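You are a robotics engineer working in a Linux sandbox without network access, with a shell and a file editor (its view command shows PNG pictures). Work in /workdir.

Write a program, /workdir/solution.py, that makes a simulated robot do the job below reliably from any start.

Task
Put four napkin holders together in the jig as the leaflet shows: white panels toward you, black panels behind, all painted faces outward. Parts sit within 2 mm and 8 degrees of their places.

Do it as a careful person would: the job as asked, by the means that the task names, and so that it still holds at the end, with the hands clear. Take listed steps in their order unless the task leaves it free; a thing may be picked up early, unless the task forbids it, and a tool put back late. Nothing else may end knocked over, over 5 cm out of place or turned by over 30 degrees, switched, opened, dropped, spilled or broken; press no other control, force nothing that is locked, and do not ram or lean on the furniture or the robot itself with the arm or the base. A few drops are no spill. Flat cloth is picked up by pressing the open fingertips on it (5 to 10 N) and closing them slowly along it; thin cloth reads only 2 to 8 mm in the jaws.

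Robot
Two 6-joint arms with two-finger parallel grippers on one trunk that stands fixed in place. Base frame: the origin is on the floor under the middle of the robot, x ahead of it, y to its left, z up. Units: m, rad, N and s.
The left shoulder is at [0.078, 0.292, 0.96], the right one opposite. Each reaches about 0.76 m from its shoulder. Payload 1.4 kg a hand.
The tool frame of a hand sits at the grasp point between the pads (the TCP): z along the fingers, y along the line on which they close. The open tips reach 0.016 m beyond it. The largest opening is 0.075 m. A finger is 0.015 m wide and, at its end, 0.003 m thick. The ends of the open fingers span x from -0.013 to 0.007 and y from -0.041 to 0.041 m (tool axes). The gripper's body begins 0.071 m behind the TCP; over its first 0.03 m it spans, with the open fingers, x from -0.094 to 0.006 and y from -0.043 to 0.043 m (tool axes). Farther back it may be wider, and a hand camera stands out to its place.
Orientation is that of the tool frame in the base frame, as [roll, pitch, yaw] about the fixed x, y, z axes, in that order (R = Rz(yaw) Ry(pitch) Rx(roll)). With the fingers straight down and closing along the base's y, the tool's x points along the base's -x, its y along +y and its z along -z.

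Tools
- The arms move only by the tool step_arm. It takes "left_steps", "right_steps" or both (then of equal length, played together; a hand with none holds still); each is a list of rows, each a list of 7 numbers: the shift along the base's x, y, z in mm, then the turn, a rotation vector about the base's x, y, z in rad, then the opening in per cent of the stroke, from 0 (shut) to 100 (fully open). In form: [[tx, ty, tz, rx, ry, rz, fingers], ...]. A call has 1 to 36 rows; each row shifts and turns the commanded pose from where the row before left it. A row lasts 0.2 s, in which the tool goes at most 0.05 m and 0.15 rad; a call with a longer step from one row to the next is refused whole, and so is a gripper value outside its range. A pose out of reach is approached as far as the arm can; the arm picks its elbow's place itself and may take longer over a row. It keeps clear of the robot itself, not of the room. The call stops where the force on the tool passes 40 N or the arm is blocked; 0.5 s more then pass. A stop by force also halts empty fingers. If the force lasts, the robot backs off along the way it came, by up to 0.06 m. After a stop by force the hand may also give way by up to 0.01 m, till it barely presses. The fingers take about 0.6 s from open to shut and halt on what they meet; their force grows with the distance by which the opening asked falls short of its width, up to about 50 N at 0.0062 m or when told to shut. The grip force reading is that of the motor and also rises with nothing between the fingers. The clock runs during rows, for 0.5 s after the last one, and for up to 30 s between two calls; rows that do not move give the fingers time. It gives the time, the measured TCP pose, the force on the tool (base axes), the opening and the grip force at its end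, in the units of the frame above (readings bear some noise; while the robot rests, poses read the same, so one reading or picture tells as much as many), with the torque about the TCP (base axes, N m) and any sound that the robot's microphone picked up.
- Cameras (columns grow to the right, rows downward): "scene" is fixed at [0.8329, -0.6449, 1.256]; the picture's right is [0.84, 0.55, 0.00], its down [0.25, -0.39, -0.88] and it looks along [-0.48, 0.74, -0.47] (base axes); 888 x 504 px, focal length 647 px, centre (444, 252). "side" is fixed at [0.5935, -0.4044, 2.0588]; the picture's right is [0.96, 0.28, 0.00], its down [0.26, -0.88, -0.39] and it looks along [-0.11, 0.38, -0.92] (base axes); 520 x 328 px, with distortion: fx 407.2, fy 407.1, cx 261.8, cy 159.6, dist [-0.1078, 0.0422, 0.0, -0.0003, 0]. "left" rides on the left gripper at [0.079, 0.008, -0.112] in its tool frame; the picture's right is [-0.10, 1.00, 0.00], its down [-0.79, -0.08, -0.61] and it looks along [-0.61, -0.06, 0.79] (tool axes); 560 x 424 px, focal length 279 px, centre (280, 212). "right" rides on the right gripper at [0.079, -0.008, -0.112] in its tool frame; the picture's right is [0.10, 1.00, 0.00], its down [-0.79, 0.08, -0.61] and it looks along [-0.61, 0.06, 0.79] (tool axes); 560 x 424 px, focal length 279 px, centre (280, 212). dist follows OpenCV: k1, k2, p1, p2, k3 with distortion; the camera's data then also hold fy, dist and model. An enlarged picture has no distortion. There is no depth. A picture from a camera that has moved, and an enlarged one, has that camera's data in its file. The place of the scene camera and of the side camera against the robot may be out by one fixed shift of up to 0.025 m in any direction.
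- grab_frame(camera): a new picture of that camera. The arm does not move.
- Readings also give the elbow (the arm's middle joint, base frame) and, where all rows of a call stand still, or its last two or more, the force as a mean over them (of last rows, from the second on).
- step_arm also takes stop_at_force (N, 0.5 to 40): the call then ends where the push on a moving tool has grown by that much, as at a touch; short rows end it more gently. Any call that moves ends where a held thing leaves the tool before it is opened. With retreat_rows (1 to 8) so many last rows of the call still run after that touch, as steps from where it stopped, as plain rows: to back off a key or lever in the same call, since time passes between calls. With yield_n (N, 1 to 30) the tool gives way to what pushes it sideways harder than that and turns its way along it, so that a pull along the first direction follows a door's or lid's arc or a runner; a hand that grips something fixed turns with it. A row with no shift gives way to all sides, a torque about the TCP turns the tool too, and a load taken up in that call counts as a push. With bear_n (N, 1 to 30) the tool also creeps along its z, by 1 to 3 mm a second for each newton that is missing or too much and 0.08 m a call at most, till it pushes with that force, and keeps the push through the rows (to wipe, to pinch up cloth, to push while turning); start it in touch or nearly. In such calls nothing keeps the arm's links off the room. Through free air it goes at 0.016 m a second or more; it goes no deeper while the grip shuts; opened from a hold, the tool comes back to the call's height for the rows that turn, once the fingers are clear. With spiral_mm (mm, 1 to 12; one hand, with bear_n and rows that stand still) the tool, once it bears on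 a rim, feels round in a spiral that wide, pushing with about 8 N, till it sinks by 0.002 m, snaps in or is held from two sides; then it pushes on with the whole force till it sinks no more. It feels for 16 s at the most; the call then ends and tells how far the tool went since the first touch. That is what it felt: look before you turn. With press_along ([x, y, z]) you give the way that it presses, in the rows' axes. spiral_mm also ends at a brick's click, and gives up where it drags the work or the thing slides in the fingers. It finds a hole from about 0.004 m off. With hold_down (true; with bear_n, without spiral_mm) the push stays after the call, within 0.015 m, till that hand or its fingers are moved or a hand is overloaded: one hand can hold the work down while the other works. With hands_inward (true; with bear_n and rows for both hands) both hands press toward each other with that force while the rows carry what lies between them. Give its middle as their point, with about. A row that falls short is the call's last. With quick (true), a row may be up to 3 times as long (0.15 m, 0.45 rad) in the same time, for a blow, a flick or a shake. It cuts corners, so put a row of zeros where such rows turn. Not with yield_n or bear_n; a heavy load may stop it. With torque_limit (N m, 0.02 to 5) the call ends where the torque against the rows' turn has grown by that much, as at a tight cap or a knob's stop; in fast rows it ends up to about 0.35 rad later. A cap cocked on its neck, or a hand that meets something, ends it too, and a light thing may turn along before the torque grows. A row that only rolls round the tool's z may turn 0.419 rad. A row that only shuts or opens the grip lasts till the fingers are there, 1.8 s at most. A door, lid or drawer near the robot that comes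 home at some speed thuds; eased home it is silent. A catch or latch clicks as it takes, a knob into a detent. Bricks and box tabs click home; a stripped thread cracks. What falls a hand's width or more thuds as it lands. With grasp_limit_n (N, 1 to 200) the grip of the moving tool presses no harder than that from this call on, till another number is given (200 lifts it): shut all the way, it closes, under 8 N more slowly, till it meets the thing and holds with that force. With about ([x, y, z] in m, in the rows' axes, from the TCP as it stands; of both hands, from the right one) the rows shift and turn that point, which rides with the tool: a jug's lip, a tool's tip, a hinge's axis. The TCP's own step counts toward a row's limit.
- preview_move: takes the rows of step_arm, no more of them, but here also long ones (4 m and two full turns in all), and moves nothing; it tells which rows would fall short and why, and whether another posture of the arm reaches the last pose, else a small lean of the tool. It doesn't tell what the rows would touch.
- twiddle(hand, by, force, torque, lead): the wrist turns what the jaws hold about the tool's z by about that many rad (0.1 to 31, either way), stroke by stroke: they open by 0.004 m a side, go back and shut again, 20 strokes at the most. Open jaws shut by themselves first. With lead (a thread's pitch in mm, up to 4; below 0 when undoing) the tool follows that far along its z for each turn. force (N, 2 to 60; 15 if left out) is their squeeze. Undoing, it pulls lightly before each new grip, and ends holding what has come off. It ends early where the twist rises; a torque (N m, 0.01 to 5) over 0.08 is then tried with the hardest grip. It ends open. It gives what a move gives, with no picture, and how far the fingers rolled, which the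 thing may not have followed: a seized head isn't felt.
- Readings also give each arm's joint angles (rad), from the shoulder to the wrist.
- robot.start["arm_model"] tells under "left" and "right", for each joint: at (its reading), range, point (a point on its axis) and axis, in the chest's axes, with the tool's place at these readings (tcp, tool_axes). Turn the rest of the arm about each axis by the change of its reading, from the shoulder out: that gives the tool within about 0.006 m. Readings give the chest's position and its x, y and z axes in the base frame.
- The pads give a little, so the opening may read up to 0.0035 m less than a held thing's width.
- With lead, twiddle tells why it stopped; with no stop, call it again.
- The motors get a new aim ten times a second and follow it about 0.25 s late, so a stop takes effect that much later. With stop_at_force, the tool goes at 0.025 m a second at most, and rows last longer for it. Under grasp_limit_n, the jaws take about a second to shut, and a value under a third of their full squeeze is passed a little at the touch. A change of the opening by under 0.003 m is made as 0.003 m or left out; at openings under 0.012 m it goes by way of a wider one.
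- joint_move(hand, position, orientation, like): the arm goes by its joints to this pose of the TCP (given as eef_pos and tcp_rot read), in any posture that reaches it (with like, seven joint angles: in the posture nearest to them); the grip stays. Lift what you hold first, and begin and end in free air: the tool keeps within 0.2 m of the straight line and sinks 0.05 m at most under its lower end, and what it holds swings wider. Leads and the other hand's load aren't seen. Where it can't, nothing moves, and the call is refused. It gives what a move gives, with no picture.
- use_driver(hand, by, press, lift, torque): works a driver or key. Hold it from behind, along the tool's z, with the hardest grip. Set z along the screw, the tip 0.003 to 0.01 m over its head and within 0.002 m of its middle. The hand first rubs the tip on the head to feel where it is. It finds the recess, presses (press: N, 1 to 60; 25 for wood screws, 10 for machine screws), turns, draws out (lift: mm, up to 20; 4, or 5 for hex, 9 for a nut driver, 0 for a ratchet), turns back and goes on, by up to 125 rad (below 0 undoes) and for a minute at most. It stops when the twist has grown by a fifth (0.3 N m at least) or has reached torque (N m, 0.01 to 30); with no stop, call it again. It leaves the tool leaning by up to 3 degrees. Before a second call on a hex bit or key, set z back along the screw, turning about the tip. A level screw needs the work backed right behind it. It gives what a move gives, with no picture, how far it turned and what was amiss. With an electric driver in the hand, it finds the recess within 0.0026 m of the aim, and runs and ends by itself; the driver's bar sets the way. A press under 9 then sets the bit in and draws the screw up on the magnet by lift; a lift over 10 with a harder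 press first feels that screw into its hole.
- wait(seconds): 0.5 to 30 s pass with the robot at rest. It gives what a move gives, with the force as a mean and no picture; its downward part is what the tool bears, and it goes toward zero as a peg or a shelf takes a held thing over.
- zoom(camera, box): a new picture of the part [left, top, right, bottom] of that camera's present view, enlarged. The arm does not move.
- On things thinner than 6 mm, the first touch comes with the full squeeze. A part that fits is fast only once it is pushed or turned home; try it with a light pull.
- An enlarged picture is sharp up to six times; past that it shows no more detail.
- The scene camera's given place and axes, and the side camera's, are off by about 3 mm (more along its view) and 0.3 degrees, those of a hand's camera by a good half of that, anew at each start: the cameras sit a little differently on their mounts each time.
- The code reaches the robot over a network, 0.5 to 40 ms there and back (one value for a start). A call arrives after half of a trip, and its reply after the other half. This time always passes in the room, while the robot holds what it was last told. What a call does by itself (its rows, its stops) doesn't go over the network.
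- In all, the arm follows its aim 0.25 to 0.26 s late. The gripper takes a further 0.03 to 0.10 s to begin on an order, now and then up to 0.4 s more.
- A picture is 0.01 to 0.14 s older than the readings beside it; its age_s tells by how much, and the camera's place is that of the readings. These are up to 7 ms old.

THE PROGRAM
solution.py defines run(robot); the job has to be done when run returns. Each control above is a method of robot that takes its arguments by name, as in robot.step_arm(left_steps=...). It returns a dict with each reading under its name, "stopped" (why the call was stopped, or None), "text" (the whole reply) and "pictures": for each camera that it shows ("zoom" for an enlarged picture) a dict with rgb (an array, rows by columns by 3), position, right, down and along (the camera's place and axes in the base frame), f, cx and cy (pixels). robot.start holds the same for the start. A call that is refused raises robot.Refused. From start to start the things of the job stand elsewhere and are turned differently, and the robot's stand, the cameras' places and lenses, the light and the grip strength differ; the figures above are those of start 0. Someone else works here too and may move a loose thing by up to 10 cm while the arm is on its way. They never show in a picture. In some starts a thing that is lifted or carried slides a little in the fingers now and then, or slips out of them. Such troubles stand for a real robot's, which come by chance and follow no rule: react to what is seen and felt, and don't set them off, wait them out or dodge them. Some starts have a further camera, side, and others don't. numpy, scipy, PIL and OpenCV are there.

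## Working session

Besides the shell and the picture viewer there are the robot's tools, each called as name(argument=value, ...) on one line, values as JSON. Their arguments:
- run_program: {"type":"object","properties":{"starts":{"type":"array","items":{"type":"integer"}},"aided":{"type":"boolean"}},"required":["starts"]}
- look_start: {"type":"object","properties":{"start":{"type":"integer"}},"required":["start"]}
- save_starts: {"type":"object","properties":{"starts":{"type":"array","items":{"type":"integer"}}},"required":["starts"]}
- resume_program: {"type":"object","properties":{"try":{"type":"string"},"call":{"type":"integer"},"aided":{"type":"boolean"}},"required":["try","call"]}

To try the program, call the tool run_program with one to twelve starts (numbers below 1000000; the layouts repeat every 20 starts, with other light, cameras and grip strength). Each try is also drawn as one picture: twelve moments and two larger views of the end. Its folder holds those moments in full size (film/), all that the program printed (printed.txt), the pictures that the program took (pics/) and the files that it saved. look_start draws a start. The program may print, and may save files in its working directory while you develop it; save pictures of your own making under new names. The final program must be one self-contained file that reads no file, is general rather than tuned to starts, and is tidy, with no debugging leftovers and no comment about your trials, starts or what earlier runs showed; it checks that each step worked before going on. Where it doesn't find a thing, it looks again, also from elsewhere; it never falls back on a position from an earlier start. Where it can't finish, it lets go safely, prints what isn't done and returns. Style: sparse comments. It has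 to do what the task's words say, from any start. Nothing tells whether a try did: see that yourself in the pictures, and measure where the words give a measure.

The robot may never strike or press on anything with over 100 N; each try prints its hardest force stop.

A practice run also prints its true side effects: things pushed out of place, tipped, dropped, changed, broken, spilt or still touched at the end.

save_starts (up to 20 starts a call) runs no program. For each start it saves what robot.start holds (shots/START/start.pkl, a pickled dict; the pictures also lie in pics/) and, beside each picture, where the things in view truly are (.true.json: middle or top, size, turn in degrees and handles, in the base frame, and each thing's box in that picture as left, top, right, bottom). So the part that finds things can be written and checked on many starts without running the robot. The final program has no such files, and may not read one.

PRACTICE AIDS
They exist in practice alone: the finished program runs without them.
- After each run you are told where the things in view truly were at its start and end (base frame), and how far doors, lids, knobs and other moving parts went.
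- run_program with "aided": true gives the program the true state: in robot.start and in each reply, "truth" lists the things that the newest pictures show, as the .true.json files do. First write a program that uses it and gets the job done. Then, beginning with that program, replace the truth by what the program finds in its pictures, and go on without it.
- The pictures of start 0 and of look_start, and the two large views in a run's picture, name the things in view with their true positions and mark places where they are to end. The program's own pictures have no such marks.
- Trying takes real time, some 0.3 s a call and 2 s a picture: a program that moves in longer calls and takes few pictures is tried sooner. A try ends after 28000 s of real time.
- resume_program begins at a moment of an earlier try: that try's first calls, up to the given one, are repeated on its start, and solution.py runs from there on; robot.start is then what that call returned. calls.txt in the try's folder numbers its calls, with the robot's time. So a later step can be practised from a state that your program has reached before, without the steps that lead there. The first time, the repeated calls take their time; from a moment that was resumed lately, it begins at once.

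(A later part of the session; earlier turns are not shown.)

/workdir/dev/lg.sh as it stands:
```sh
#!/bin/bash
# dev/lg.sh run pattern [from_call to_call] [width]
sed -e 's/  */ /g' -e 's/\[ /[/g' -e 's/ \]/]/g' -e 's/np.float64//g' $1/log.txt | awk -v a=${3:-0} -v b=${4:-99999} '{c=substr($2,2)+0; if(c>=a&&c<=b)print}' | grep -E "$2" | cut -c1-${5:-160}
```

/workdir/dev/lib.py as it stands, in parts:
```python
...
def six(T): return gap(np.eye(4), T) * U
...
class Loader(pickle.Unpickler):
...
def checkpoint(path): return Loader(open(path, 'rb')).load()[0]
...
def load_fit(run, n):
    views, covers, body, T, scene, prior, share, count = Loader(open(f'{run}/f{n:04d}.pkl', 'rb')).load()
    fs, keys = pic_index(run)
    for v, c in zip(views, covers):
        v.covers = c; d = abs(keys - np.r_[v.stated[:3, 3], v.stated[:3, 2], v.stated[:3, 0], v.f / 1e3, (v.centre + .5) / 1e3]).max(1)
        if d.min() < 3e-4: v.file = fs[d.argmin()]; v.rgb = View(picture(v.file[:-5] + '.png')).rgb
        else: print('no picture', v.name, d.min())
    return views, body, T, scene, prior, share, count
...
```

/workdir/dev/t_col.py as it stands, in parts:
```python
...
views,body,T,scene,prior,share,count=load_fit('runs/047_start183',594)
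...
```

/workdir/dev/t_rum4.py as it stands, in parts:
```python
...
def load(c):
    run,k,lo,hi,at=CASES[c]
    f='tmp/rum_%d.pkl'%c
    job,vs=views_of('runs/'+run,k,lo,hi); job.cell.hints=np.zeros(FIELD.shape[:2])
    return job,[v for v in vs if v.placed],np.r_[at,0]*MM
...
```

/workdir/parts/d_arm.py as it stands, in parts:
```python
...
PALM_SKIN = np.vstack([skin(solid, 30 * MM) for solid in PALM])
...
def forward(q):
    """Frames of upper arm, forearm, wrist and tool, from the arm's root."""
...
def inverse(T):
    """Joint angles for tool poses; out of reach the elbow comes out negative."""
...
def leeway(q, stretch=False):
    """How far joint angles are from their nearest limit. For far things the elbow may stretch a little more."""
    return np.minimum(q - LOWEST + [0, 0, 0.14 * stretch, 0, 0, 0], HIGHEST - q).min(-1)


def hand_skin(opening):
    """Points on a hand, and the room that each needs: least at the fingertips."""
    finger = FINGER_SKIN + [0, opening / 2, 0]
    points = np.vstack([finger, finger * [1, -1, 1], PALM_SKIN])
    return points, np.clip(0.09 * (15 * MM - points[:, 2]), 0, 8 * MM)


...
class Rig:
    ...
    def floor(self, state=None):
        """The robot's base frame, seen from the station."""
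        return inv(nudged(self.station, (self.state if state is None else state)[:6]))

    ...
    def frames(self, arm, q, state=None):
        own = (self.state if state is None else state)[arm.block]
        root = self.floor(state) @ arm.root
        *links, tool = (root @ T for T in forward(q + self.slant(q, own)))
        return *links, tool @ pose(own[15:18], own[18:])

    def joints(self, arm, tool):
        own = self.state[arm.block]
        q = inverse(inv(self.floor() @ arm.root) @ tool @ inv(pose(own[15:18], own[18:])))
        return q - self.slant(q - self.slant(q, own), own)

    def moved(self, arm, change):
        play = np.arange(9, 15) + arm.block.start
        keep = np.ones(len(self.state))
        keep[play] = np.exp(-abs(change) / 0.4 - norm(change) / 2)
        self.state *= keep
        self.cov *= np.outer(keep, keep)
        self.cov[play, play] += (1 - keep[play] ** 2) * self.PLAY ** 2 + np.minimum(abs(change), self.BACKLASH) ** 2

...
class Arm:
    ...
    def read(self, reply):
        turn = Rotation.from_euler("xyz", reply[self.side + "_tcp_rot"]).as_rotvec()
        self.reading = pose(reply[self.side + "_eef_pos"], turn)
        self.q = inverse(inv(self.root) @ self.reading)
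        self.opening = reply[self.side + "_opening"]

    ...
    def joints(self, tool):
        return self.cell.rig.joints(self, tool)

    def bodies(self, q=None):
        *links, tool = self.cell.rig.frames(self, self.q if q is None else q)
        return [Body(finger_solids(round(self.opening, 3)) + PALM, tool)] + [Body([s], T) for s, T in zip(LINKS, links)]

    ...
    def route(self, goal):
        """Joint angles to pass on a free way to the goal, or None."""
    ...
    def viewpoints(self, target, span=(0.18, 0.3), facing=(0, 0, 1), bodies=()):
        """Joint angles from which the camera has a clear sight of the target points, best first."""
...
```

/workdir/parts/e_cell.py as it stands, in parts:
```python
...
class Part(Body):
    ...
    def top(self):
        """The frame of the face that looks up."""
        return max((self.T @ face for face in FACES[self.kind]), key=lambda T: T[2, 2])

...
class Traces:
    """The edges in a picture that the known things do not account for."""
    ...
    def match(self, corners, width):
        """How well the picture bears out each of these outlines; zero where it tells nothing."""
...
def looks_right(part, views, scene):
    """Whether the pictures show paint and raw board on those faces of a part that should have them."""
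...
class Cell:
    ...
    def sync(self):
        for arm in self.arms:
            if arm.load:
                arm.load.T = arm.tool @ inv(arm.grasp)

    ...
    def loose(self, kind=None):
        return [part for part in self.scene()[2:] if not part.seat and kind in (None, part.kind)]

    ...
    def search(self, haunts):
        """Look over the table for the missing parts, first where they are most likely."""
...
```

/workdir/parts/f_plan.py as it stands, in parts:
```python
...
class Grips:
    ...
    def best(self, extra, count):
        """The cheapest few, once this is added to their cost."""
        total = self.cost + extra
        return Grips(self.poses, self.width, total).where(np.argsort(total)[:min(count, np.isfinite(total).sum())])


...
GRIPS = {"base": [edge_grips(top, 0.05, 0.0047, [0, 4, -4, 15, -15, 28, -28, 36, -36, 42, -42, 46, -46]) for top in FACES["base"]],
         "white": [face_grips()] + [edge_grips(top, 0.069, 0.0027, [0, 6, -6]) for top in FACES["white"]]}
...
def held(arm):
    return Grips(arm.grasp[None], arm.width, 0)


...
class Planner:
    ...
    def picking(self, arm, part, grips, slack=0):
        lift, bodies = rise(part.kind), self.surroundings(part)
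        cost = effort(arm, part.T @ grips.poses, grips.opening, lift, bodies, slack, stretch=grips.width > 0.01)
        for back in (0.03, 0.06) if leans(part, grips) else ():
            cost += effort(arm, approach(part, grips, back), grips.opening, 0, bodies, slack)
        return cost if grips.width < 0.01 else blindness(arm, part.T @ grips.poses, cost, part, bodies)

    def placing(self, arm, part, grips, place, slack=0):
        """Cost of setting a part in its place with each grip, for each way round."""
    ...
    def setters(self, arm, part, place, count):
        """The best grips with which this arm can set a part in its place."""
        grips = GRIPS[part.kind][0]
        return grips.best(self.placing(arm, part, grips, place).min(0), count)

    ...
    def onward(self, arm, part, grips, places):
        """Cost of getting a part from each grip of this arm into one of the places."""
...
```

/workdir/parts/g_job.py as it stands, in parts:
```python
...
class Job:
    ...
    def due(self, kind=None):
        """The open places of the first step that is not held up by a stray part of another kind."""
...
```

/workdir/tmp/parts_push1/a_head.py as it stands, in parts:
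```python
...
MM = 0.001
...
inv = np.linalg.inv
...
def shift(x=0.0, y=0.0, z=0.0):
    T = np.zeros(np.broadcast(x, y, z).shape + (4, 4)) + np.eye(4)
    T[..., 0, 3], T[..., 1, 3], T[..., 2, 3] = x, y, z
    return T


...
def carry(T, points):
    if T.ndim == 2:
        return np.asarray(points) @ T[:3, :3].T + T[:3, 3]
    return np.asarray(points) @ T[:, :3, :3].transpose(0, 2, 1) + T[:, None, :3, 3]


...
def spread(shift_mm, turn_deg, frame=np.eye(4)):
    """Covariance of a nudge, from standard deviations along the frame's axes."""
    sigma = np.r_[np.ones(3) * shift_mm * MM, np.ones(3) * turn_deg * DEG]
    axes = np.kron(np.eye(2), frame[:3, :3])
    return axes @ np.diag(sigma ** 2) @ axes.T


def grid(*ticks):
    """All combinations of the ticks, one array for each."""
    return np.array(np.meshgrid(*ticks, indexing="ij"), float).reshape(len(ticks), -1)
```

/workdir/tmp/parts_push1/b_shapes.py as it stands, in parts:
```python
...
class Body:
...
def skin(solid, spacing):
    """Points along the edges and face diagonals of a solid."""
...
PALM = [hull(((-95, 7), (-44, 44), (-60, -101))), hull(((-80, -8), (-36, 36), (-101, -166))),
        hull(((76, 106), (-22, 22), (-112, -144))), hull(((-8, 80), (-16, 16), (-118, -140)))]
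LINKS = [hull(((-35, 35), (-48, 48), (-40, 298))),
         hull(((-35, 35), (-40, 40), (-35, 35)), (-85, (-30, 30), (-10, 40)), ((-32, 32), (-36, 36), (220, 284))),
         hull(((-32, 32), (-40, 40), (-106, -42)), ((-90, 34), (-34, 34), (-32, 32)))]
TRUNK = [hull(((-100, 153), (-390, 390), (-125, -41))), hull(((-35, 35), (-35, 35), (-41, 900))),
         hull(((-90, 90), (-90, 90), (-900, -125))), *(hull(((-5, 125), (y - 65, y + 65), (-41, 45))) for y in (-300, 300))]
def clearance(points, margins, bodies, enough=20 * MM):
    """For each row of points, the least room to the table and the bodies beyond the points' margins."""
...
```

View /workdir/v/m.png

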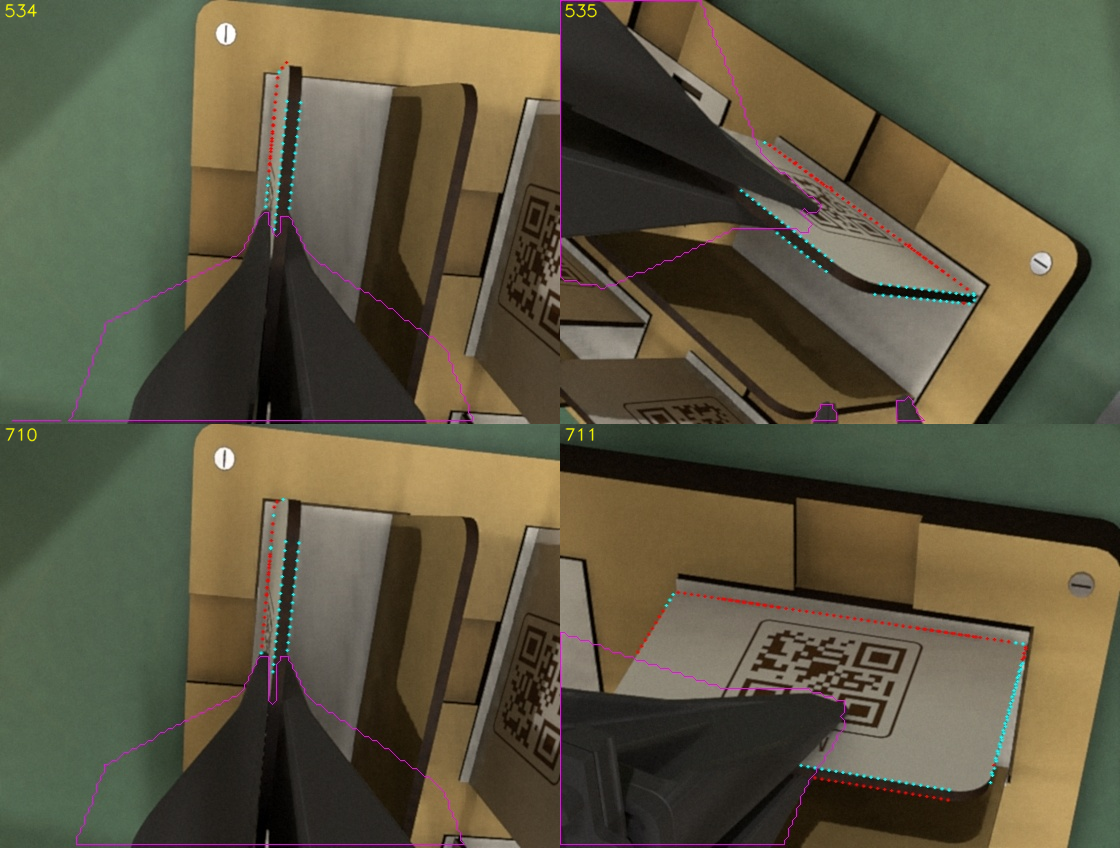

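```bash
cd /workdir && cat > dev/t_nv2.py <<'E'
exec(open('dev/lib.py').read())
def log(*a): pass
job=checkpoint(sys.argv[1]); cell=job.cell
arm=next(a for a in cell.arms if a.load); helper=arm.other; part=arm.load
places=job.due(part.kind); costs=[job.plan.placing(arm,part,held(arm),p,slack=1).min() for p in places]; place=places[np.argmin(costs)]
tool=lambda h: shift(z=h)@place.T@arm.grasp
arm.q=arm.joints(tool(.03)); helper.q=helper.rest; cell.sync()
print(place.name,place.kind,six(tool(0)),arm.q); print([six(b.T)[:3] for b in arm.bodies()])
full=carry(place.T, grid((-0.04, 0, 0.04), 0, 0.004).T)
for name,target in (('full',full),('lo',full[:1]),('hi',full[2:]),('up',full+[0,0,.02])):
  for f in ([0,-.82,.57],[0,0,1],[0,.7,.7]):
    t=time.time()
    vs=list(itertools.islice(itertools.chain.from_iterable(helper.viewpoints(target,span=(.16,.24),facing=np.array(f),bodies=arm.bodies(arm.joints(tool(0)))) for _ in range(2)),6))
    print(name,f,len(vs),[helper.route(q) is not None for q in vs[:3]],[six(cell.rig.frames(helper,q)[-1]@helper.mount)[:3].round() for q in vs[:3]],'%.1fs'%(time.time()-t))
E
python3 dev/t_nv2.py runs/047_start189/k0632.pkl; python3 dev/t_nv2.py runs/047_start183/k0559.pkl; cat dev/t_near.py; cat dev/t_guard.py
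```

```text
front right black [  90.44  -26.01   73.76 -170.28   -0.26  -58.17] [ 0.78  1.13  0.63  1.37  0.63 -1.53]
[array([ 90.44, -26.01, 103.76]), array([ -44.15, -512.74,  220.85]), array([ -45.41, -273.54,  332.55]), array([-46.56, -26.38, 209.15])]
full [0, -0.82, 0.57] 0 [] [] 0.7s
full [0, 0, 1] 0 [] [] 0.7s
full [0, 0.7, 0.7] 0 [] [] 0.4s
lo [0, -0.82, 0.57] 0 [] [] 0.4s
lo [0, 0, 1] 0 [] [] 0.5s
lo [0, 0.7, 0.7] 0 [] [] 0.3s
hi [0, -0.82, 0.57] 0 [] [] 0.8s
hi [0, 0, 1] 0 [] [] 1.0s
hi [0, 0.7, 0.7] 1 [True] [array([-300.,   84.,  186.])] 0.5s
up [0, -0.82, 0.57] 0 [] [] 0.6s
up [0, 0, 1] 0 [] [] 0.7s
up [0, 0.7, 0.7] 0 [] [] 0.4s
front right black [ 91.77 -26.24  75.01  -0.05 127.22   0.03] [0.73 1.02 0.71 1.29 0.89 1.52]
[array([ 91.77, -26.24, 105.01]), array([ -39.96, -506.11,  220.95]), array([ -28.19, -280.68,  357.83]), array([-14.64, -26.99, 240.76])]
full [0, -0.82, 0.57] 0 [] [] 0.6s
full [0, 0, 1] 3 [True, True, False] [array([-177., -201.,  360.]), array([-174., -132.,  317.]), array([-110., -135.,  107.])] 4.2s
full [0, 0.7, 0.7] 0 [] [] 0.4s
lo [0, -0.82, 0.57] 1 [False] [array([ -81., -109.,  156.])] 4.8s
lo [0, 0, 1] 2 [True, True] [array([-246.,  -84.,  162.]), array([-275.,  115.,  291.])] 0.4s
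lo [0, 0.7, 0.7] 0 [] [] 0.3s
hi [0, -0.82, 0.57] 4 [True, False, True] [array([ -57., -244.,   83.]), array([-122., -145.,   80.]), array([-238., -173.,  291.])] 8.8s
hi [0, 0, 1] 6 [True, True, False] [array([-149.,  -90.,  269.]), array([-140.,   64.,  349.]), array([-139., -102.,  131.])] 5.2s
hi [0, 0.7, 0.7] 3 [True, True, True] [array([-181.,  147.,  193.]), array([-277.,   62.,  211.]), array([-261.,  114.,  332.])] 0.6s
up [0, -0.82, 0.57] 2 [False, False] [array([ -99., -158.,  133.]), array([-100., -117.,  145.])] 11.2s
up [0, 0, 1] 1 [False] [array([-117., -143.,  111.])] 4.9s
up [0, 0.7, 0.7] 0 [] [] 0.4s
exec(open('dev/t_guard.py').read().split("if __name__")[0])
for k in ('k0086','k0109'):
    job,clock=_U(open('/workdir/runs/043_start179/%s.pkl'%k,'rb')).load(); job.plan.failures=0; p=min(job.cell.loose('base'),key=lambda p:p.T[0,3])
    for lev in (0,1):
        if lev: p.T=p.level()
        a,g=job.plan.fetch(p,[x for x in job.steps[0] if not x.part]); print(k,six(g.poses[0]),g.cost,report(a.root,a.joints(p.T@g.poses[0])))
import sys,os,glob,re; ARG=sys.argv[1:]; sys.argv=sys.argv[:1]; os.chdir('/workdir/tmp')
src=''.join(open(f).read() for f in sorted(glob.glob('/workdir/parts/*.py')))+open('/workdir/dev/debug.py').read(); exec(src)
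def report(root,q,opening=0.06):
    *links,tool=(root@T for T in forward(q)); trunk=[Body([s],shift(z=0.96)) for s in TRUNK]
    sets={'tips':carry(tool,hand_skin(opening)[0][:-len(PALM_SKIN)]),**{'palm%d'%k:carry(tool,skin(s,.01)) for k,s in enumerate(PALM)},'fore':carry(links[1],skin(LINKS[1],.01)),'wrist':carry(links[2],skin(LINKS[2],.01))}
    out=[]
    for n,P in sets.items():
        c=[clearance((P+[0,0,1])[None],0,[Body(b.solids,shift(z=1)@b.T)],.2)[0]/MM for b in trunk+[Body([LINKS[0]],links[0])][:n!='fore']]
        out.append('%s %.0f(%d)'%(n,min(c),np.argmin(c)))
    return ' '.join(out)
if __name__=='__main__':
  root=shift(0.06,0.3,0.96)
  T=pose([0.2339,0.3503,0.7784],Rotation.from_euler('xyz',[3.124,0.248,2.288]).as_rotvec()); q=inverse(inv(root)@T); print(q,report(root,q))
  for k,dz in (('k0124',-.048),('k0141',-.045),('k0149',-.003),('k0158',-.004)):
    job,clock=_U(open('/workdir/runs/043_start179/%s.pkl'%k,'rb')).load(); a=job.cell.arms[0]; q=inverse(inv(a.root)@shift(z=dz)@a.reading); print(k,q,report(a.root,q))
    print('    true',report(a.root,q+job.cell.rig.slant(q,job.cell.rig.state[a.block])))
```

```bash
cd /workdir && for r in runs/047_start18?; do echo -n "$r: "; grep -E "HOLD|INSERT" $r/log.txt | sed -e 's/  */ /g' | grep -B1 -E "INSERT (left|right) (black|white)" | grep HOLD | python3 -c "
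import sys,re,numpy as np
from scipy.spatial.transform import Rotation as R
for l in sys.stdin:
    g=[float(x) for x in re.findall(r'-?\d+\.?\d*',l.split('[')[1])]; M=R.from_rotvec(np.radians(g[3:])).as_matrix()
    print('%s%+.0f'%(l.split()[3][0],np.degrees(np.arcsin(M[0,2]))),end=' ')
print()"; done
cat > dev/t_nv3.py <<'E'
exec(open('dev/lib.py').read())
def log(*a): pass
for run in sys.argv[1:]:
    job=checkpoint(sorted(glob.glob(run+'/k*.pkl'))[-1]); cell=job.cell
    print(run,[six(cell.rig.floor()@a.root)[:2].round() for a in cell.arms])
    for a in cell.arms: a.q=a.rest; a.load=None; a.barred=[]
    for place in job.walls[::-1]:
        part=place.part; cell.parts.remove(part); place.part=None
        for arm in cell.arms:
            g=job.plan.setters(arm,part,place,60); out=[]; seen=set()
            for T,c in zip(g.poses,g.cost):
                tool=place.T@T; key=(round(tool[0,2],2),tool[1,1]>0)
                if key in seen or len(seen)>3: continue
                seen.add(key); arm.q=arm.joints(shift(z=.03)@tool); arm.opening=.003; h=arm.other; h.q=h.rest; h.opening=.02
                target=carry(place.T, grid((-0.04, 0, 0.04), 0, 0.004).T)
                vs=list(itertools.islice(h.viewpoints(target,span=(.16,.24),facing=np.array([0,-.82,.57]),bodies=arm.bodies(arm.joints(tool))),9))
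                out.append('%+.0f%s c%.1f w%+.0f n%d'%(-np.degrees(np.arcsin(tool[0,2])),'ab'[int(key[1])],c,(arm.bodies()[-1].T-place.T)[0,3]/MM,len(vs)))
            print('  ',place.name[0]+place.name.split()[1][0],place.kind[0],arm.side[0],' | '.join(out),flush=True)
E
(python3 dev/t_nv3.py runs/047_start189 runs/047_start180 > tmp/a.txt &  python3 dev/t_nv3.py runs/047_start181 runs/047_start188 > tmp/b.txt; wait); cat tmp/a.txt tmp/b.txt
```

```text
runs/047_start180: l-8 l-22 l-0 l+30 l-8 l-30 l+15 l+30 
runs/047_start181: r+38 r+15 r-22 r-7 r+23 r+7 r-30 r-22 
runs/047_start182: l-8 l-30 l-1 l+30 r-30 l-0 l+15 l+30 
runs/047_start183: l-15 l-30 l+7 l+38 r-53 r-53 r-53 r-52 r-53 l-37 l-48 l+38 
runs/047_start184: l-15 l-30 l+7 l+8 l+37 l-15 l-38 l+22 l+38 
runs/047_start185: l-8 l-23 l-0 l+22 l-7 l-30 r-15 l+23 
runs/047_start186: l-15 l-38 l+7 l+37 r-53 l-15 l+23 l+38 
runs/047_start187: r+30 r+8 r-23 r-7 r-7 r+22 r+7 r-30 r-23 
runs/047_start188: l-8 l-22 l-0 l+23 l-8 l-30 r-15 r-15 r-15 r-15 l+22 
runs/047_start189: l-15 l-30 l+8 l+38 r-38 r-38 r-37 r-37 r-38 r-38 r-37 r-37 r-38 r-38 l-7 l+15 l+37 
runs/047_start189 [array([-473., -114.]), array([ -44., -533.])]
   fr w l -38b c0.4 w-67 n9 | -30b c0.5 w-46 n9 | -23b c0.9 w-50 n9
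   fr w r -30b c0.7 w-46 n2 | -38b c0.8 w-67 n0 | -8a c0.8 w-66 n4 | -23b c0.8 w-24 n3
   fl w l -23b c0.3 w-24 n9 | -15b c0.3 w-1 n9 | -30b c0.3 w-46 n9 | -8b c0.4 w+21 n9
   fl w r +7b c0.9 w+65 n1 | -0b c0.9 w+44 n0 | +7a c1.0 w-22 n0 | -8b c1.0 w+22 n0
   fr b l -38b c0.4 w-67 n9 | -30b c0.5 w-46 n9 | -23b c1.0 w-50 n9
   fr b r 
   fl b l -23b c0.3 w-24 n9 | -30b c0.3 w-46 n9 | -15b c0.3 w-1 n9 | -38b c0.4 w-67 n9
   fl b r 
   br w l -38b c0.5 w-67 n9 | -30b c0.7 w-59 n9 | -23b c1.4 w-50 n9
   br w r 
   bl w l -23b c0.3 w-24 n9 | -30b c0.3 w-46 n9 | -15b c0.3 w-1 n9 | -38b c0.4 w-67 n9
   bl w r 
   br b l -38b c0.5 w-67 n9 | -30b c0.9 w-72 n9
   br b r 
   bl b l -23b c0.3 w-24 n9 | -30b c0.3 w-46 n9 | -15b c0.3 w-1 n9 | -38b c0.4 w-67 n9
   bl b r 
runs/047_start180 [array([-419., -161.]), array([  13., -577.])]
   fr w l -30b c0.3 w-45 n9 | -23b c0.4 w-23 n9 | -38b c0.4 w-66 n9 | -15b c0.7 w-13 n9
   fr w r 
   fl w l -23b c0.3 w-23 n9 | -15b c0.3 w-0 n9 | -8b c0.3 w+22 n9 | -30b c0.3 w-45 n9
   fl w r 
   fr b l -30b c0.4 w-45 n9 | -38b c0.4 w-66 n9 | -23b c0.4 w-23 n9 | -15b c0.8 w-26 n9
   fr b r 
   fl b l -23b c0.3 w-23 n9 | -15b c0.3 w-0 n9 | -30b c0.3 w-45 n9 | -8b c0.3 w+22 n9
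   fl b r 
   br w l -38b c0.4 w-66 n9 | -30b c0.4 w-45 n9 | -23b c0.6 w-23 n9 | -15b c1.3 w-26 n9
   br w r 
   bl w l -23b c0.3 w-23 n9 | -15b c0.3 w-0 n9 | -30b c0.3 w-45 n9 | -8b c0.4 w+22 n9
   bl w r 
   br b l -38b c0.4 w-66 n9 | -30b c0.5 w-45 n9 | -23b c0.9 w-49 n9
   br b r 
   bl b l -23b c0.3 w-23 n9 | -30b c0.3 w-45 n9 | -15b c0.3 w-0 n9 | -38b c0.4 w-66 n9
   bl b r 
runs/047_start181 [array([-601., -383.]), array([  -1., -392.])]
   fr w l 
   fr w r -8b c0.3 w+21 n2 | -0b c0.3 w+43 n1 | -15b c0.3 w-1 n0 | -8a c0.3 w-65 n1
   fl w l -52b c0.8 w-105 n9 | -45b c1.2 w-113 n9
   fl w r +8a c0.3 w-21 n8 | +0a c0.3 w-43 n2 | +15a c0.3 w+1 n8 | +8b c0.3 w+64 n9
   fr b l 
   fr b r -8b c0.3 w+21 n4 | -8a c0.3 w-65 n3 | -15a c0.3 w-85 n2 | -15b c0.3 w-1 n5
   fl b l -52b c1.3 w-131 n9
   fl b r +8b c0.3 w+64 n9 | +15b c0.3 w+85 n9 | +8a c0.3 w-21 n9 | +15a c0.4 w+1 n6
   br w l 
   br w r -7a c0.4 w-64 n8 | -15b c0.4 w-1 n4 | -7b c0.4 w+21 n9 | +0a c0.4 w-43 n9
   bl w l 
   bl w r +8b c0.4 w+64 n9 | +15b c0.4 w+85 n9 | +0b c0.4 w+43 n9 | +8a c0.5 w-21 n9
   br b l 
   br b r -15a c0.6 w-85 n9 | -7a c0.6 w-64 n9 | -22b c0.6 w-24 n9 | -15b c0.6 w-1 n9
   bl b l 
   bl b r +15b c0.6 w+85 n9 | +8b c0.6 w+64 n9 | +23b c0.6 w+103 n9 | +0b c0.6 w+43 n9
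runs/047_start188 [array([-424., -114.]), array([  -5., -544.])]
   fr w l -30b c0.3 w-47 n9 | -23b c0.3 w-25 n9 | -38b c0.4 w-68 n9 | -15b c0.6 w-2 n9
   fr w r -15a c1.6 w-60 n0 | -38b c1.7 w-40 n0 | -30b c1.7 w-32 n2 | -8a c1.9 w-66 n0
   fl w l -23b c0.3 w-25 n9 | -15b c0.3 w-2 n9 | -8b c0.3 w+20 n9 | -30b c0.3 w-47 n9
   fl w r +15b c1.6 w+60 n2 | +7b c1.9 w+66 n0 | +37a c1.9 w+40 n2 | +30a c2.0 w+19 n1
   fr b l -30b c0.3 w-47 n9 | -23b c0.4 w-25 n9 | -38b c0.4 w-68 n9 | -15b c0.7 w-15 n9
   fr b r 
   fl b l -23b c0.3 w-25 n9 | -15b c0.3 w-2 n9 | -8b c0.3 w+20 n9 | -30b c0.3 w-47 n9
   fl b r 
   br w l -30b c0.4 w-47 n9 | -38b c0.4 w-68 n9 | -23b c0.4 w-25 n9 | -15b c0.9 w-28 n9
   br w r 
   bl w l -23b c0.3 w-24 n9 | -15b c0.3 w-2 n9 | -30b c0.3 w-47 n9 | -8b c0.3 w+20 n9
   bl w r 
   br b l -30b c0.4 w-47 n9 | -38b c0.4 w-68 n9 | -23b c0.6 w-25 n9 | -15b c1.2 w-28 n9
   br b r 
   bl b l -23b c0.3 w-24 n9 | -15b c0.3 w-2 n9 | -30b c0.3 w-47 n9 | -8b c0.4 w+20 n9
   bl b r 
```

```bash
cd /workdir && cat > dev/t_near2.py <<'E'
exec(open('dev/lib.py').read())
def log(*a): pass
for path in sys.argv[1:]:
    job=checkpoint(path); cell=job.cell; plan=job.plan; plan.failures=0
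    p=min(cell.loose('base'),key=lambda p:p.T[0,3]); arm=cell.arms[0]; arm.barred=[]; places=[x for x in job.steps[0] if not x.part]
    g=GRIPS['base'][0]; c=plan.picking(arm,p,g); g=g.best(c,3000); on=plan.onward(arm,p,g,places)
    q=arm.joints(p.T@g.poses); hand=carry(arm.root@forward(q)[-1],hand_skin(g.opening)[0]); cl=clearance(hand,0,[Body(TRUNK,cell.chest)],.06)/MM
    print(path,six(p.T),len(q))
    shown=-1
    for k in np.argsort(g.cost+on):
        if cl[k]>shown+1: shown=cl[k]; print('  ',six(g.poses[k]),'own %.1f onward %.1f clear %.1f lee %.2f'%(g.cost[k],on[k],cl[k],leeway(q[k])),q[k])
E
python3 dev/t_near2.py runs/047_start186/k0095.pkl runs/043_start179/k0086.pkl
cat > dev/t_guard2.py <<'E'
exec(open('dev/lib.py').read())
import re
def log(*a): pass
# where the hand was halted: checkpoints right after a balk (4 mm backed off)
for run,ks in (('047_start186',(107,121,140)),('043_start179',(149,158))):
  for k in ks:
    job=checkpoint('runs/%s/k%04d.pkl'%(run,k)); a=job.cell.arms[0]; T=shift(z=-.0038)@a.reading
    out=[]
    for n,P in {'finger':hand_skin(.07)[0][:-len(PALM_SKIN)],**{'palm%d'%i:skin(s,.005) for i,s in enumerate(PALM)}}.items():
        P=carry(T,P); c=np.array([clearance(P[:,None],0,[Body([s],job.cell.chest)],.2) for s in TRUNK]); i,j=np.unravel_index(c.argmin(),c.shape)
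        out.append('%s %.0f(%d)%s'%(n,c.min()/MM,i,((P[j]-job.cell.chest[:3,3])/MM).round()) if c.min()<.04 else '')
    L=a.root@forward(inverse(inv(a.root)@T))[2]; P=carry(L,skin(LINKS[2],.005)); out.append('wrist %.0f'%(clearance(P[None],0,[Body(TRUNK,job.cell.chest)],.2)[0]/MM))
    print(run,k,*out)
E
python3 dev/t_guard2.py
```

```text
runs/047_start186/k0095.pkl [-374.85   46.28   20.41   -0.     -0.01   -1.59] 148
   [ -5.34   0.    12.49   0.   160.5    0.  ] own 6.5 onward 0.2 clear 15.3 lee 0.24 [0.3  0.05 2.48 0.53 0.27 1.08]
   [ -4.     2.5    7.66  -0.   179.45 -14.12] own 1.8 onward 20.0 clear 31.4 lee 0.54 [0.13 0.34 2.18 0.82 0.06 0.94]
   [ -13.19    2.49    8.27   -0.77 -172.98   13.61] own 1.8 onward 20.0 clear 34.3 lee 0.57 [ 0.09  0.38  2.15  0.88 -0.03  0.91]
runs/043_start179/k0086.pkl [-375.03   45.87   22.62   -4.17    0.98   -1.38] 111
   [ -7.6    0.    12.31   0.   167.     0.  ] own 2.8 onward 0.2 clear 22.8 lee 0.29 [0.28 0.08 2.43 0.59 0.24 1.12]
   [  7.99   0.    12.44   0.   154.     0.  ] own 2.7 onward 0.5 clear 24.4 lee 0.23 [0.4  0.04 2.49 0.5  0.46 1.21]
   [ -1.81   2.49   8.27  -0.77 172.98 -13.61] own 1.6 onward 20.0 clear 37.8 lee 0.48 [0.24 0.28 2.24 0.76 0.22 1.09]
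   [ -4.     2.5    7.66  -0.   179.45 -14.12] own 1.6 onward 20.0 clear 40.2 lee 0.53 [0.18 0.33 2.19 0.81 0.14 1.04]
047_start186 107 finger 14(0)[ 167.  315. -117.] palm0 25(0)[178. 341. -79.] palm1 35(0)[188. 347. -35.] palm2 16(0)[145. 406. -89.] palm3 13(0)[163. 398. -78.] wrist 42
047_start186 121 finger 9(0)[ 162.  319. -109.] palm0 18(0)[171. 350. -73.] palm1 26(0)[178. 358. -34.] palm2 23(0)[138. 413. -92.] palm3 13(0)[161. 400. -75.] wrist 27
047_start186 140 finger 15(0)[168. 313. -95.] palm0 21(0)[174. 347. -61.] palm1 30(0)[181. 354. -30.] palm2 18(0)[142. 408. -86.] palm3 12(0)[161. 399. -69.] wrist 34
043_start179 149 finger 14(0)[ 167.  320. -120.] palm0 23(0)[176. 347. -81.] palm1 28(0)[180. 354. -32.] palm2 24(0)[148. 414. -95.] palm3 17(0)[167. 400. -56.] wrist 33
043_start179 158 finger 16(0)[ 169.  317. -105.] palm0 22(0)[175. 347. -68.] palm1 28(0)[179. 353. -32.] palm2 22(0)[148. 412. -90.] palm3 16(0)[164. 401. -48.] wrist 31
```

```bash
cd /workdir && dev/lg.sh runs/047_start182 "CHOOSE|GRIP|SETBACK|STROKE|HOLD|FINAL|STOP| r [0-9][0-9] cmd.*stop_at" 100 330 150 | sed 's/the force on the tool.*//'; dev/lg.sh runs/047_start182 "HOLD|SETBACK|INSERT|HAND" 560 640 150; dev/lg.sh runs/047_start180 "HOLD|SETBACK|INSERT|HAND|LOOK|LAND|fit black" 295 311 150 | head -24
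```

```text
 212.0 c109 GRIP err [0.61 -0.17 0.34 0.09 0.16 -0.26]
 216.1 c113 HOLD left [19.05 -0.03 12.72 -0.14 -167.05 -0.03] [inf inf]
 232.2 c124 CHOOSE base [-298.71 163.68 6.66 -0.94 0.01 135.46] [(41.0), (-59.6)] ('left', array([-1.81, 0. , 11.91, 0. , 173.5 , 0.]), array([0.4]))
 241.4 c134 GRIP err [0.34 -0.6 0.32 -0.23 0.33 -0.23]
 245.5 c138 HOLD left [-2.55 -0.08 12.17 0.33 173.44 0.56] [0.2 inf]
 274.1 c157 FINAL err [0.34 -0.39 0.13 0.16 -0.23 0.17]
 274.1 c157 CHOOSE base [426.2 -72.32 18.76 16.69 6.71 137.96] [(40.8)] None
 274.1 c157 STROKE right push [455.21 -134.27 15.5 -20.79 141.9 48.35] [-35.65 32.14 0.] to [405.94 -44.47 18.86 -13.57 -8.52 115.34]
 318.6 c180 r 17 cmd [-37.4 32.7 15.8 0.5 0.3 0.] got [-35.9 30.2 11.6 -0.2 0. 0.3] F [0. 1. -2.] open 0.0 e1.03/1.27 {'stop_at_force': 28}
 327.2 c185 CHOOSE base [428.12 -47.46 17.69 16.16 10.09 116.88] [(40.6)] None
 327.2 c185 STROKE right push [470.03 -69.37 18.25 -119.75 57.46 16.85] [-31.59 -17.27 0.] to [415.83 -51.27 20.4 -0. 0. 90.93]
 348.4 c190 CHOOSE base [442.92 -41.9 17.1 16.47 9.75 116.87] [(43.3)] None
 348.4 c190 STROKE right push [421.82 14.22 26.73 -91.92 84.4 -1.25] [37.91 -74.96 -0.] to [453.05 -106.31 5.5 -0. 0. 82.66]
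 358.3 c191 STOP stopped in row 2 (right hand): 
 358.3 c191 SETBACK the right arm was stopped on its way: stopped in row 2 (right hand): 
 360.0 c192 STOP stopped in row 6 (right hand): 
 360.0 c192 CHOOSE base [442.92 -41.9 17.1 16.47 9.75 116.87] [(45.0)] None
 360.0 c192 STROKE right push [391.75 -1.16 32.64 -102.17 76.52 -4.37] [28.89 -57.11 -0.] to [475.21 -77.49 5.5 -0. -0. 145.05]
 374.1 c196 CHOOSE base [426.23 -52.8 18.76 17.47 11.28 117.13] [(54.4)] None
 374.1 c196 STROKE right push [469.42 -71.83 16.14 -122.42 58.42 11.16] [-55.84 -31.28 0.] to [403.72 -55.75 18.22 -8.92 -13.25 69.31]
 391.0 c200 SETBACK a base part is no longer where it was
 398.8 c204 CHOOSE base [427.72 -48.16 18.27 15.99 10.41 116.84] [(59.0)] None
 398.8 c204 STROKE right push [406.77 5.45 30.75 -89.52 83.08 -6.87] [37.95 -74.94 -0.] to [437.92 -112.6 7.01 2.99 2.64 82.71]
 427.6 c220 r 26 cmd [40.6 -76.2 15.5 -0.6 -0.7 -0.1] got [38.6 -75.9 12.8 0.5 0.4 -0.5] F [1. 1. -1.] open 0.0 e1.07/1.31 {'stop_at_force': 28}
 435.1 c224 CHOOSE base [445.88 -72.07 14.63 12.99 8.13 113.54] [(55.1)] None
 435.1 c224 STROKE right push [481.29 -78.69 16.34 -122.18 56.88 8.37] [-43.62 -20.03 0.] to [415.42 -78.16 20.4 0. -0. 85.06]
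 449.2 c228 CHOOSE base [457.47 -68.94 13.87 12.21 7.7 113.36] [(44.5)] None
 449.2 c228 STROKE right push [437.4 -10. 19.48 -78.94 101.85 10.67] [33.31 -77.11 -0.] to [463.25 -133.43 5.5 -0. 0. 78.51]
 460.9 c230 STOP stopped in row 2 (right hand): 
 463.7 c233 STOP stopped in row 7 (right hand): 
 463.7 c233 CHOOSE base [455.26 -68.18 21.33 11.58 10.53 114.29] [(41.6)] None
 463.7 c233 STROKE right push [436.89 -9.87 26.17 -93.19 86.76 0.39] [34.82 -76.44 -0.] to [462.51 -132.72 5.5 -0. 0. 79.93]
 489.5 c251 r 26 cmd [37.2 -78.3 15.2 -0.8 -0.6 -0.1] got [37.4 -74.7 14.9 0.7 -0.2 -0.3] F [2. 3. -1.] open 0.0 e0.97/1.21 {'stop_at_force': 28}
 496.5 c255 CHOOSE base [463.62 -128.61 5.61 -0. -0.01 97.11] [(42.3)] None
 496.5 c255 STROKE right push [495.21 -132.1 15.09 -110.78 69.16 19.08] [-83.35 -10.4 -0.] to [388.2 -138.01 5.5 0. -0. 97.11]
 524.8 c276 r 26 cmd [-85.8 -11.7 15.3 0.5 0.2 -0.] got [-82.5 -13.2 10.8 -0.3 -0.1 -0.1] F [-0. -0. -1.] open 0.0 e1.32/1.56 {'stop_at_force': 28}
 532.6 c280 CHOOSE base [402.84 -124.19 5.36 -0. -0. 33.43] [(-38.5)] ('right', array([-41.34, 0. , 12.49, 0. , 160.5 , 0.]), array([21.5]))
 545.8 c289 GRIP err [-0.71 0.49 -0.55 -0.11 -0.04 0.1]
 549.9 c293 HOLD right [-42. 0.03 12.02 -1.32 160.56 0.1] [inf]
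 568.4 c303 CHOOSE base [60.8 -160.81 6.21 0.39 -0.12 -0.18] [(-59.0)] ('left', array([-12.6 , 0. , 12.18, 0. , 147.5 , 0.]), array([0.97]))
 593.9 c315 GRIP err [-0.39 -0.11 -0.18 0.27 0.03 0.13]
 598.2 c319 HOLD left [-12.93 0.01 11.9 0.06 147.5 0.21] [0.19]
1125.7 c591 HOLD right [0.17 0. 55.86 -0. 119.79 -0.] [inf inf]
1125.7 c591 HAND_OVER right 
1168.0 c608 HOLD left [37.97 0. 11.14 0. -89.77 -0.] [inf inf]
1168.0 c608 HAND_OVER left 
1168.0 c608 SETBACK no free way for the left arm
1168.0 c608 HOLD left [37.97 0. 11.14 0. -89.77 -0.] [inf inf]
1168.0 c608 HAND_OVER left 
1224.0 c627 HOLD right [-25.95 0. 56.88 0. -149.83 0.] [inf 0.75]
1224.0 c627 INSERT right black
 517.5 c299 HOLD right [25.72 0. 12.02 -57.23 -0. -170.66] [inf]
 517.5 c299 HAND_OVER right 
 553.5 c311 fit black ['l311z'] 0.43 72 moved [-0.7 1.5 -1.17 -0.27 -0.65 -2.03] at [77.82 -132.08 278.96 -88.27 -18.95 84.38] o226
 553.5 c311 fit black ['l311z'] 0.43 72 moved [1.17 0.64 -3.54 1.16 -1.39 -0.73] at [79.69 -132.94 276.58 -87.78 -21.44 84.31] o227
 553.5 c311 fit black ['l311z'] 0.34 52 moved [-7.36 0.32 1.71 -7.12 -14.46 -16.26] at [82.55 -130.08 273.77 -89.26 -23.38 84.33] o228
 553.5 c311 fit black ['l311z'] 0.43 72 moved [14.18 -0.78 -9.19 9.55 10.02 16.09] at [79.64 -132.9 276.63 -87.77 -21.38 84.32] o229
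 553.5 c311 fit black ['l311z'] 0.04 5 moved [-3.5 10.01 -4.42 -5.61 -11.97 -11.93] at [94.47 -113.05 258.36 -68.94 -38.85 105.8] o230
 553.5 c311 fit black ['l311z'] 0.07 10 moved [4.91 9.84 -8.9 -6.1 -8. -8.77] at [57.56 -116.4 279.43 -119.13 11.94 33.44] o231
 553.5 c311 fit black ['l311z'] 0.12 10 moved [9.07 9.43 -9.68 9.23 11.94 16.88] at [110.62 -103.18 243.98 -2.57 -67.8 137.14] o232
 553.5 c311 fit black ['l311z'] 0.04 6 moved [8.64 -8.77 5.29 -1.89 -3.87 -12.88] at [50.58 -125.57 292.55 -118.91 29.9 12.69] o233
 553.5 c311 fit black ['l311z'] 0.13 10 moved [8.84 -1.41 -1.65 1.01 1.59 0.33] at [108.94 -102. 244.38 -0.99 -67.74 136.73] o234
 553.5 c311 fit black ['l311z'] 0.04 6 moved [15.64 -12.27 3.42 3.27 5.92 3.92] at [50.52 -117.44 286.2 -122.88 29.8 10.63] o235
 553.5 c311 SETBACK the black part is not to be made out in the hand
 553.5 c311 HOLD right [25.72 0. 12.02 -57.23 -0. -170.66] [inf]
 553.5 c311 HAND_OVER right 
```

```bash
cd /workdir && cp -r parts tmp/parts_047 && cat > dev/t_lying.py <<'E'
exec(open('dev/lib.py').read())
import re
def log(*a): pass
ims=[]
for run in sorted(glob.glob('runs/0[234]*')):
    try: L=open(run+'/log.txt').read().split('\n')
    except: continue
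    nb=0
    for l in L:
        m=re.search(r" fit (white|black|base) \['[lr]\d+'\] (\d\.\d\d) (\d+) moved.*?o(\d+)$",l)
        if not m or float(m.group(2))<.6 or int(m.group(3))<=55: continue
        n=int(m.group(4))
        if m.group(1)=='base' and (nb>=1 or run<'runs/043'): continue
        try: _,_,body,T,scene,prior,share,count=Loader(open(f'{run}/f{n:04d}.pkl','rb')).load()
        except Exception: continue
        if not np.allclose(prior,spread(2,4)) or body in scene: continue
        views,body,T,scene,prior,share,count=load_fit(run,n); nb+=body.kind=='base'
        corners=np.array([(1,1,0),(-1,1,0),(-1,-1,0),(1,-1,0)])*body.half; t=time.time()
        s=Traces(views[0],scene).match(carry(body.top[None],corners),5)[0]
        print(run[5:],n,body.kind,'%.2f %d'%(share,count),six(body.top)[:3].round(),'trace %.2f'%s,'colour',looks_right(body,views,scene),'%.1fs'%(time.time()-t),flush=True)
E
timeout 560 python3 dev/t_lying.py
```

```text
031_start117 530 black 1.00 57 [ 157. -152.    3.] trace 0.66 colour True 1.1s
043_start161 8 base 0.96 78 [-87. -54.  22.] trace 0.69 colour True 1.2s
043_start162 15 base 1.00 84 [-105.   58.   23.] trace 0.68 colour True 1.1s
043_start167 25 base 1.00 96 [-375.   46.   22.] trace 0.58 colour True 1.1s
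043_start169 8 base 1.00 88 [-82. -22.  29.] trace 0.44 colour True 1.0s
043_start171 8 base 1.00 67 [120. -84.  25.] trace 0.72 colour True 1.1s
043_start172 8 base 1.00 109 [-111. -154.    8.] trace 0.75 colour True 1.1s
043_start174 8 base 1.00 88 [ 96. -18.  24.] trace 0.75 colour True 1.2s
043_start179 8 base 0.99 73 [102. -68.  23.] trace 0.59 colour True 1.0s
047_start180 8 base 1.00 65 [-96.  49.  23.] trace 0.47 colour True 1.2s
047_start181 8 base 1.00 79 [-88. -53.  23.] trace 0.50 colour True 1.2s
047_start182 15 base 1.00 67 [-105.   58.   23.] trace 0.70 colour True 1.1s
047_start183 8 base 1.00 84 [ 51. -50.  24.] trace 0.75 colour True 1.1s
047_start183 682 black 0.75 64 [-372.   24.   21.] trace 0.06 colour True 1.2s
047_start183 848 white 0.75 63 [47. 72. 51.] trace 0.66 colour True 1.2s
047_start183 1866 black 0.77 75 [-264.  -70.   34.] trace -0.01 colour False 1.6s
047_start183 2518 white 0.68 60 [57. 99. 24.] trace 0.69 colour True 1.1s
047_start183 2520 white 0.84 77 [ 57. 100.  24.] trace 0.69 colour True 1.2s
047_start184 8 base 1.00 62 [-85. -49.  24.] trace 0.38 colour True 1.2s
047_start185 8 base 1.00 93 [55. 12. 27.] trace 0.50 colour True 1.2s
047_start186 8 base 1.00 82 [ 163. -139.    8.] trace 0.53 colour True 1.2s
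047_start187 27 base 1.00 92 [-375.   34.   18.] trace 0.73 colour True 1.5s
047_start188 8 base 1.00 75 [ 40. -28.  24.] trace 0.75 colour True 1.1s
047_start189 8 base 1.00 86 [-82. -22.  29.] trace 0.50 colour True 1.1s
```

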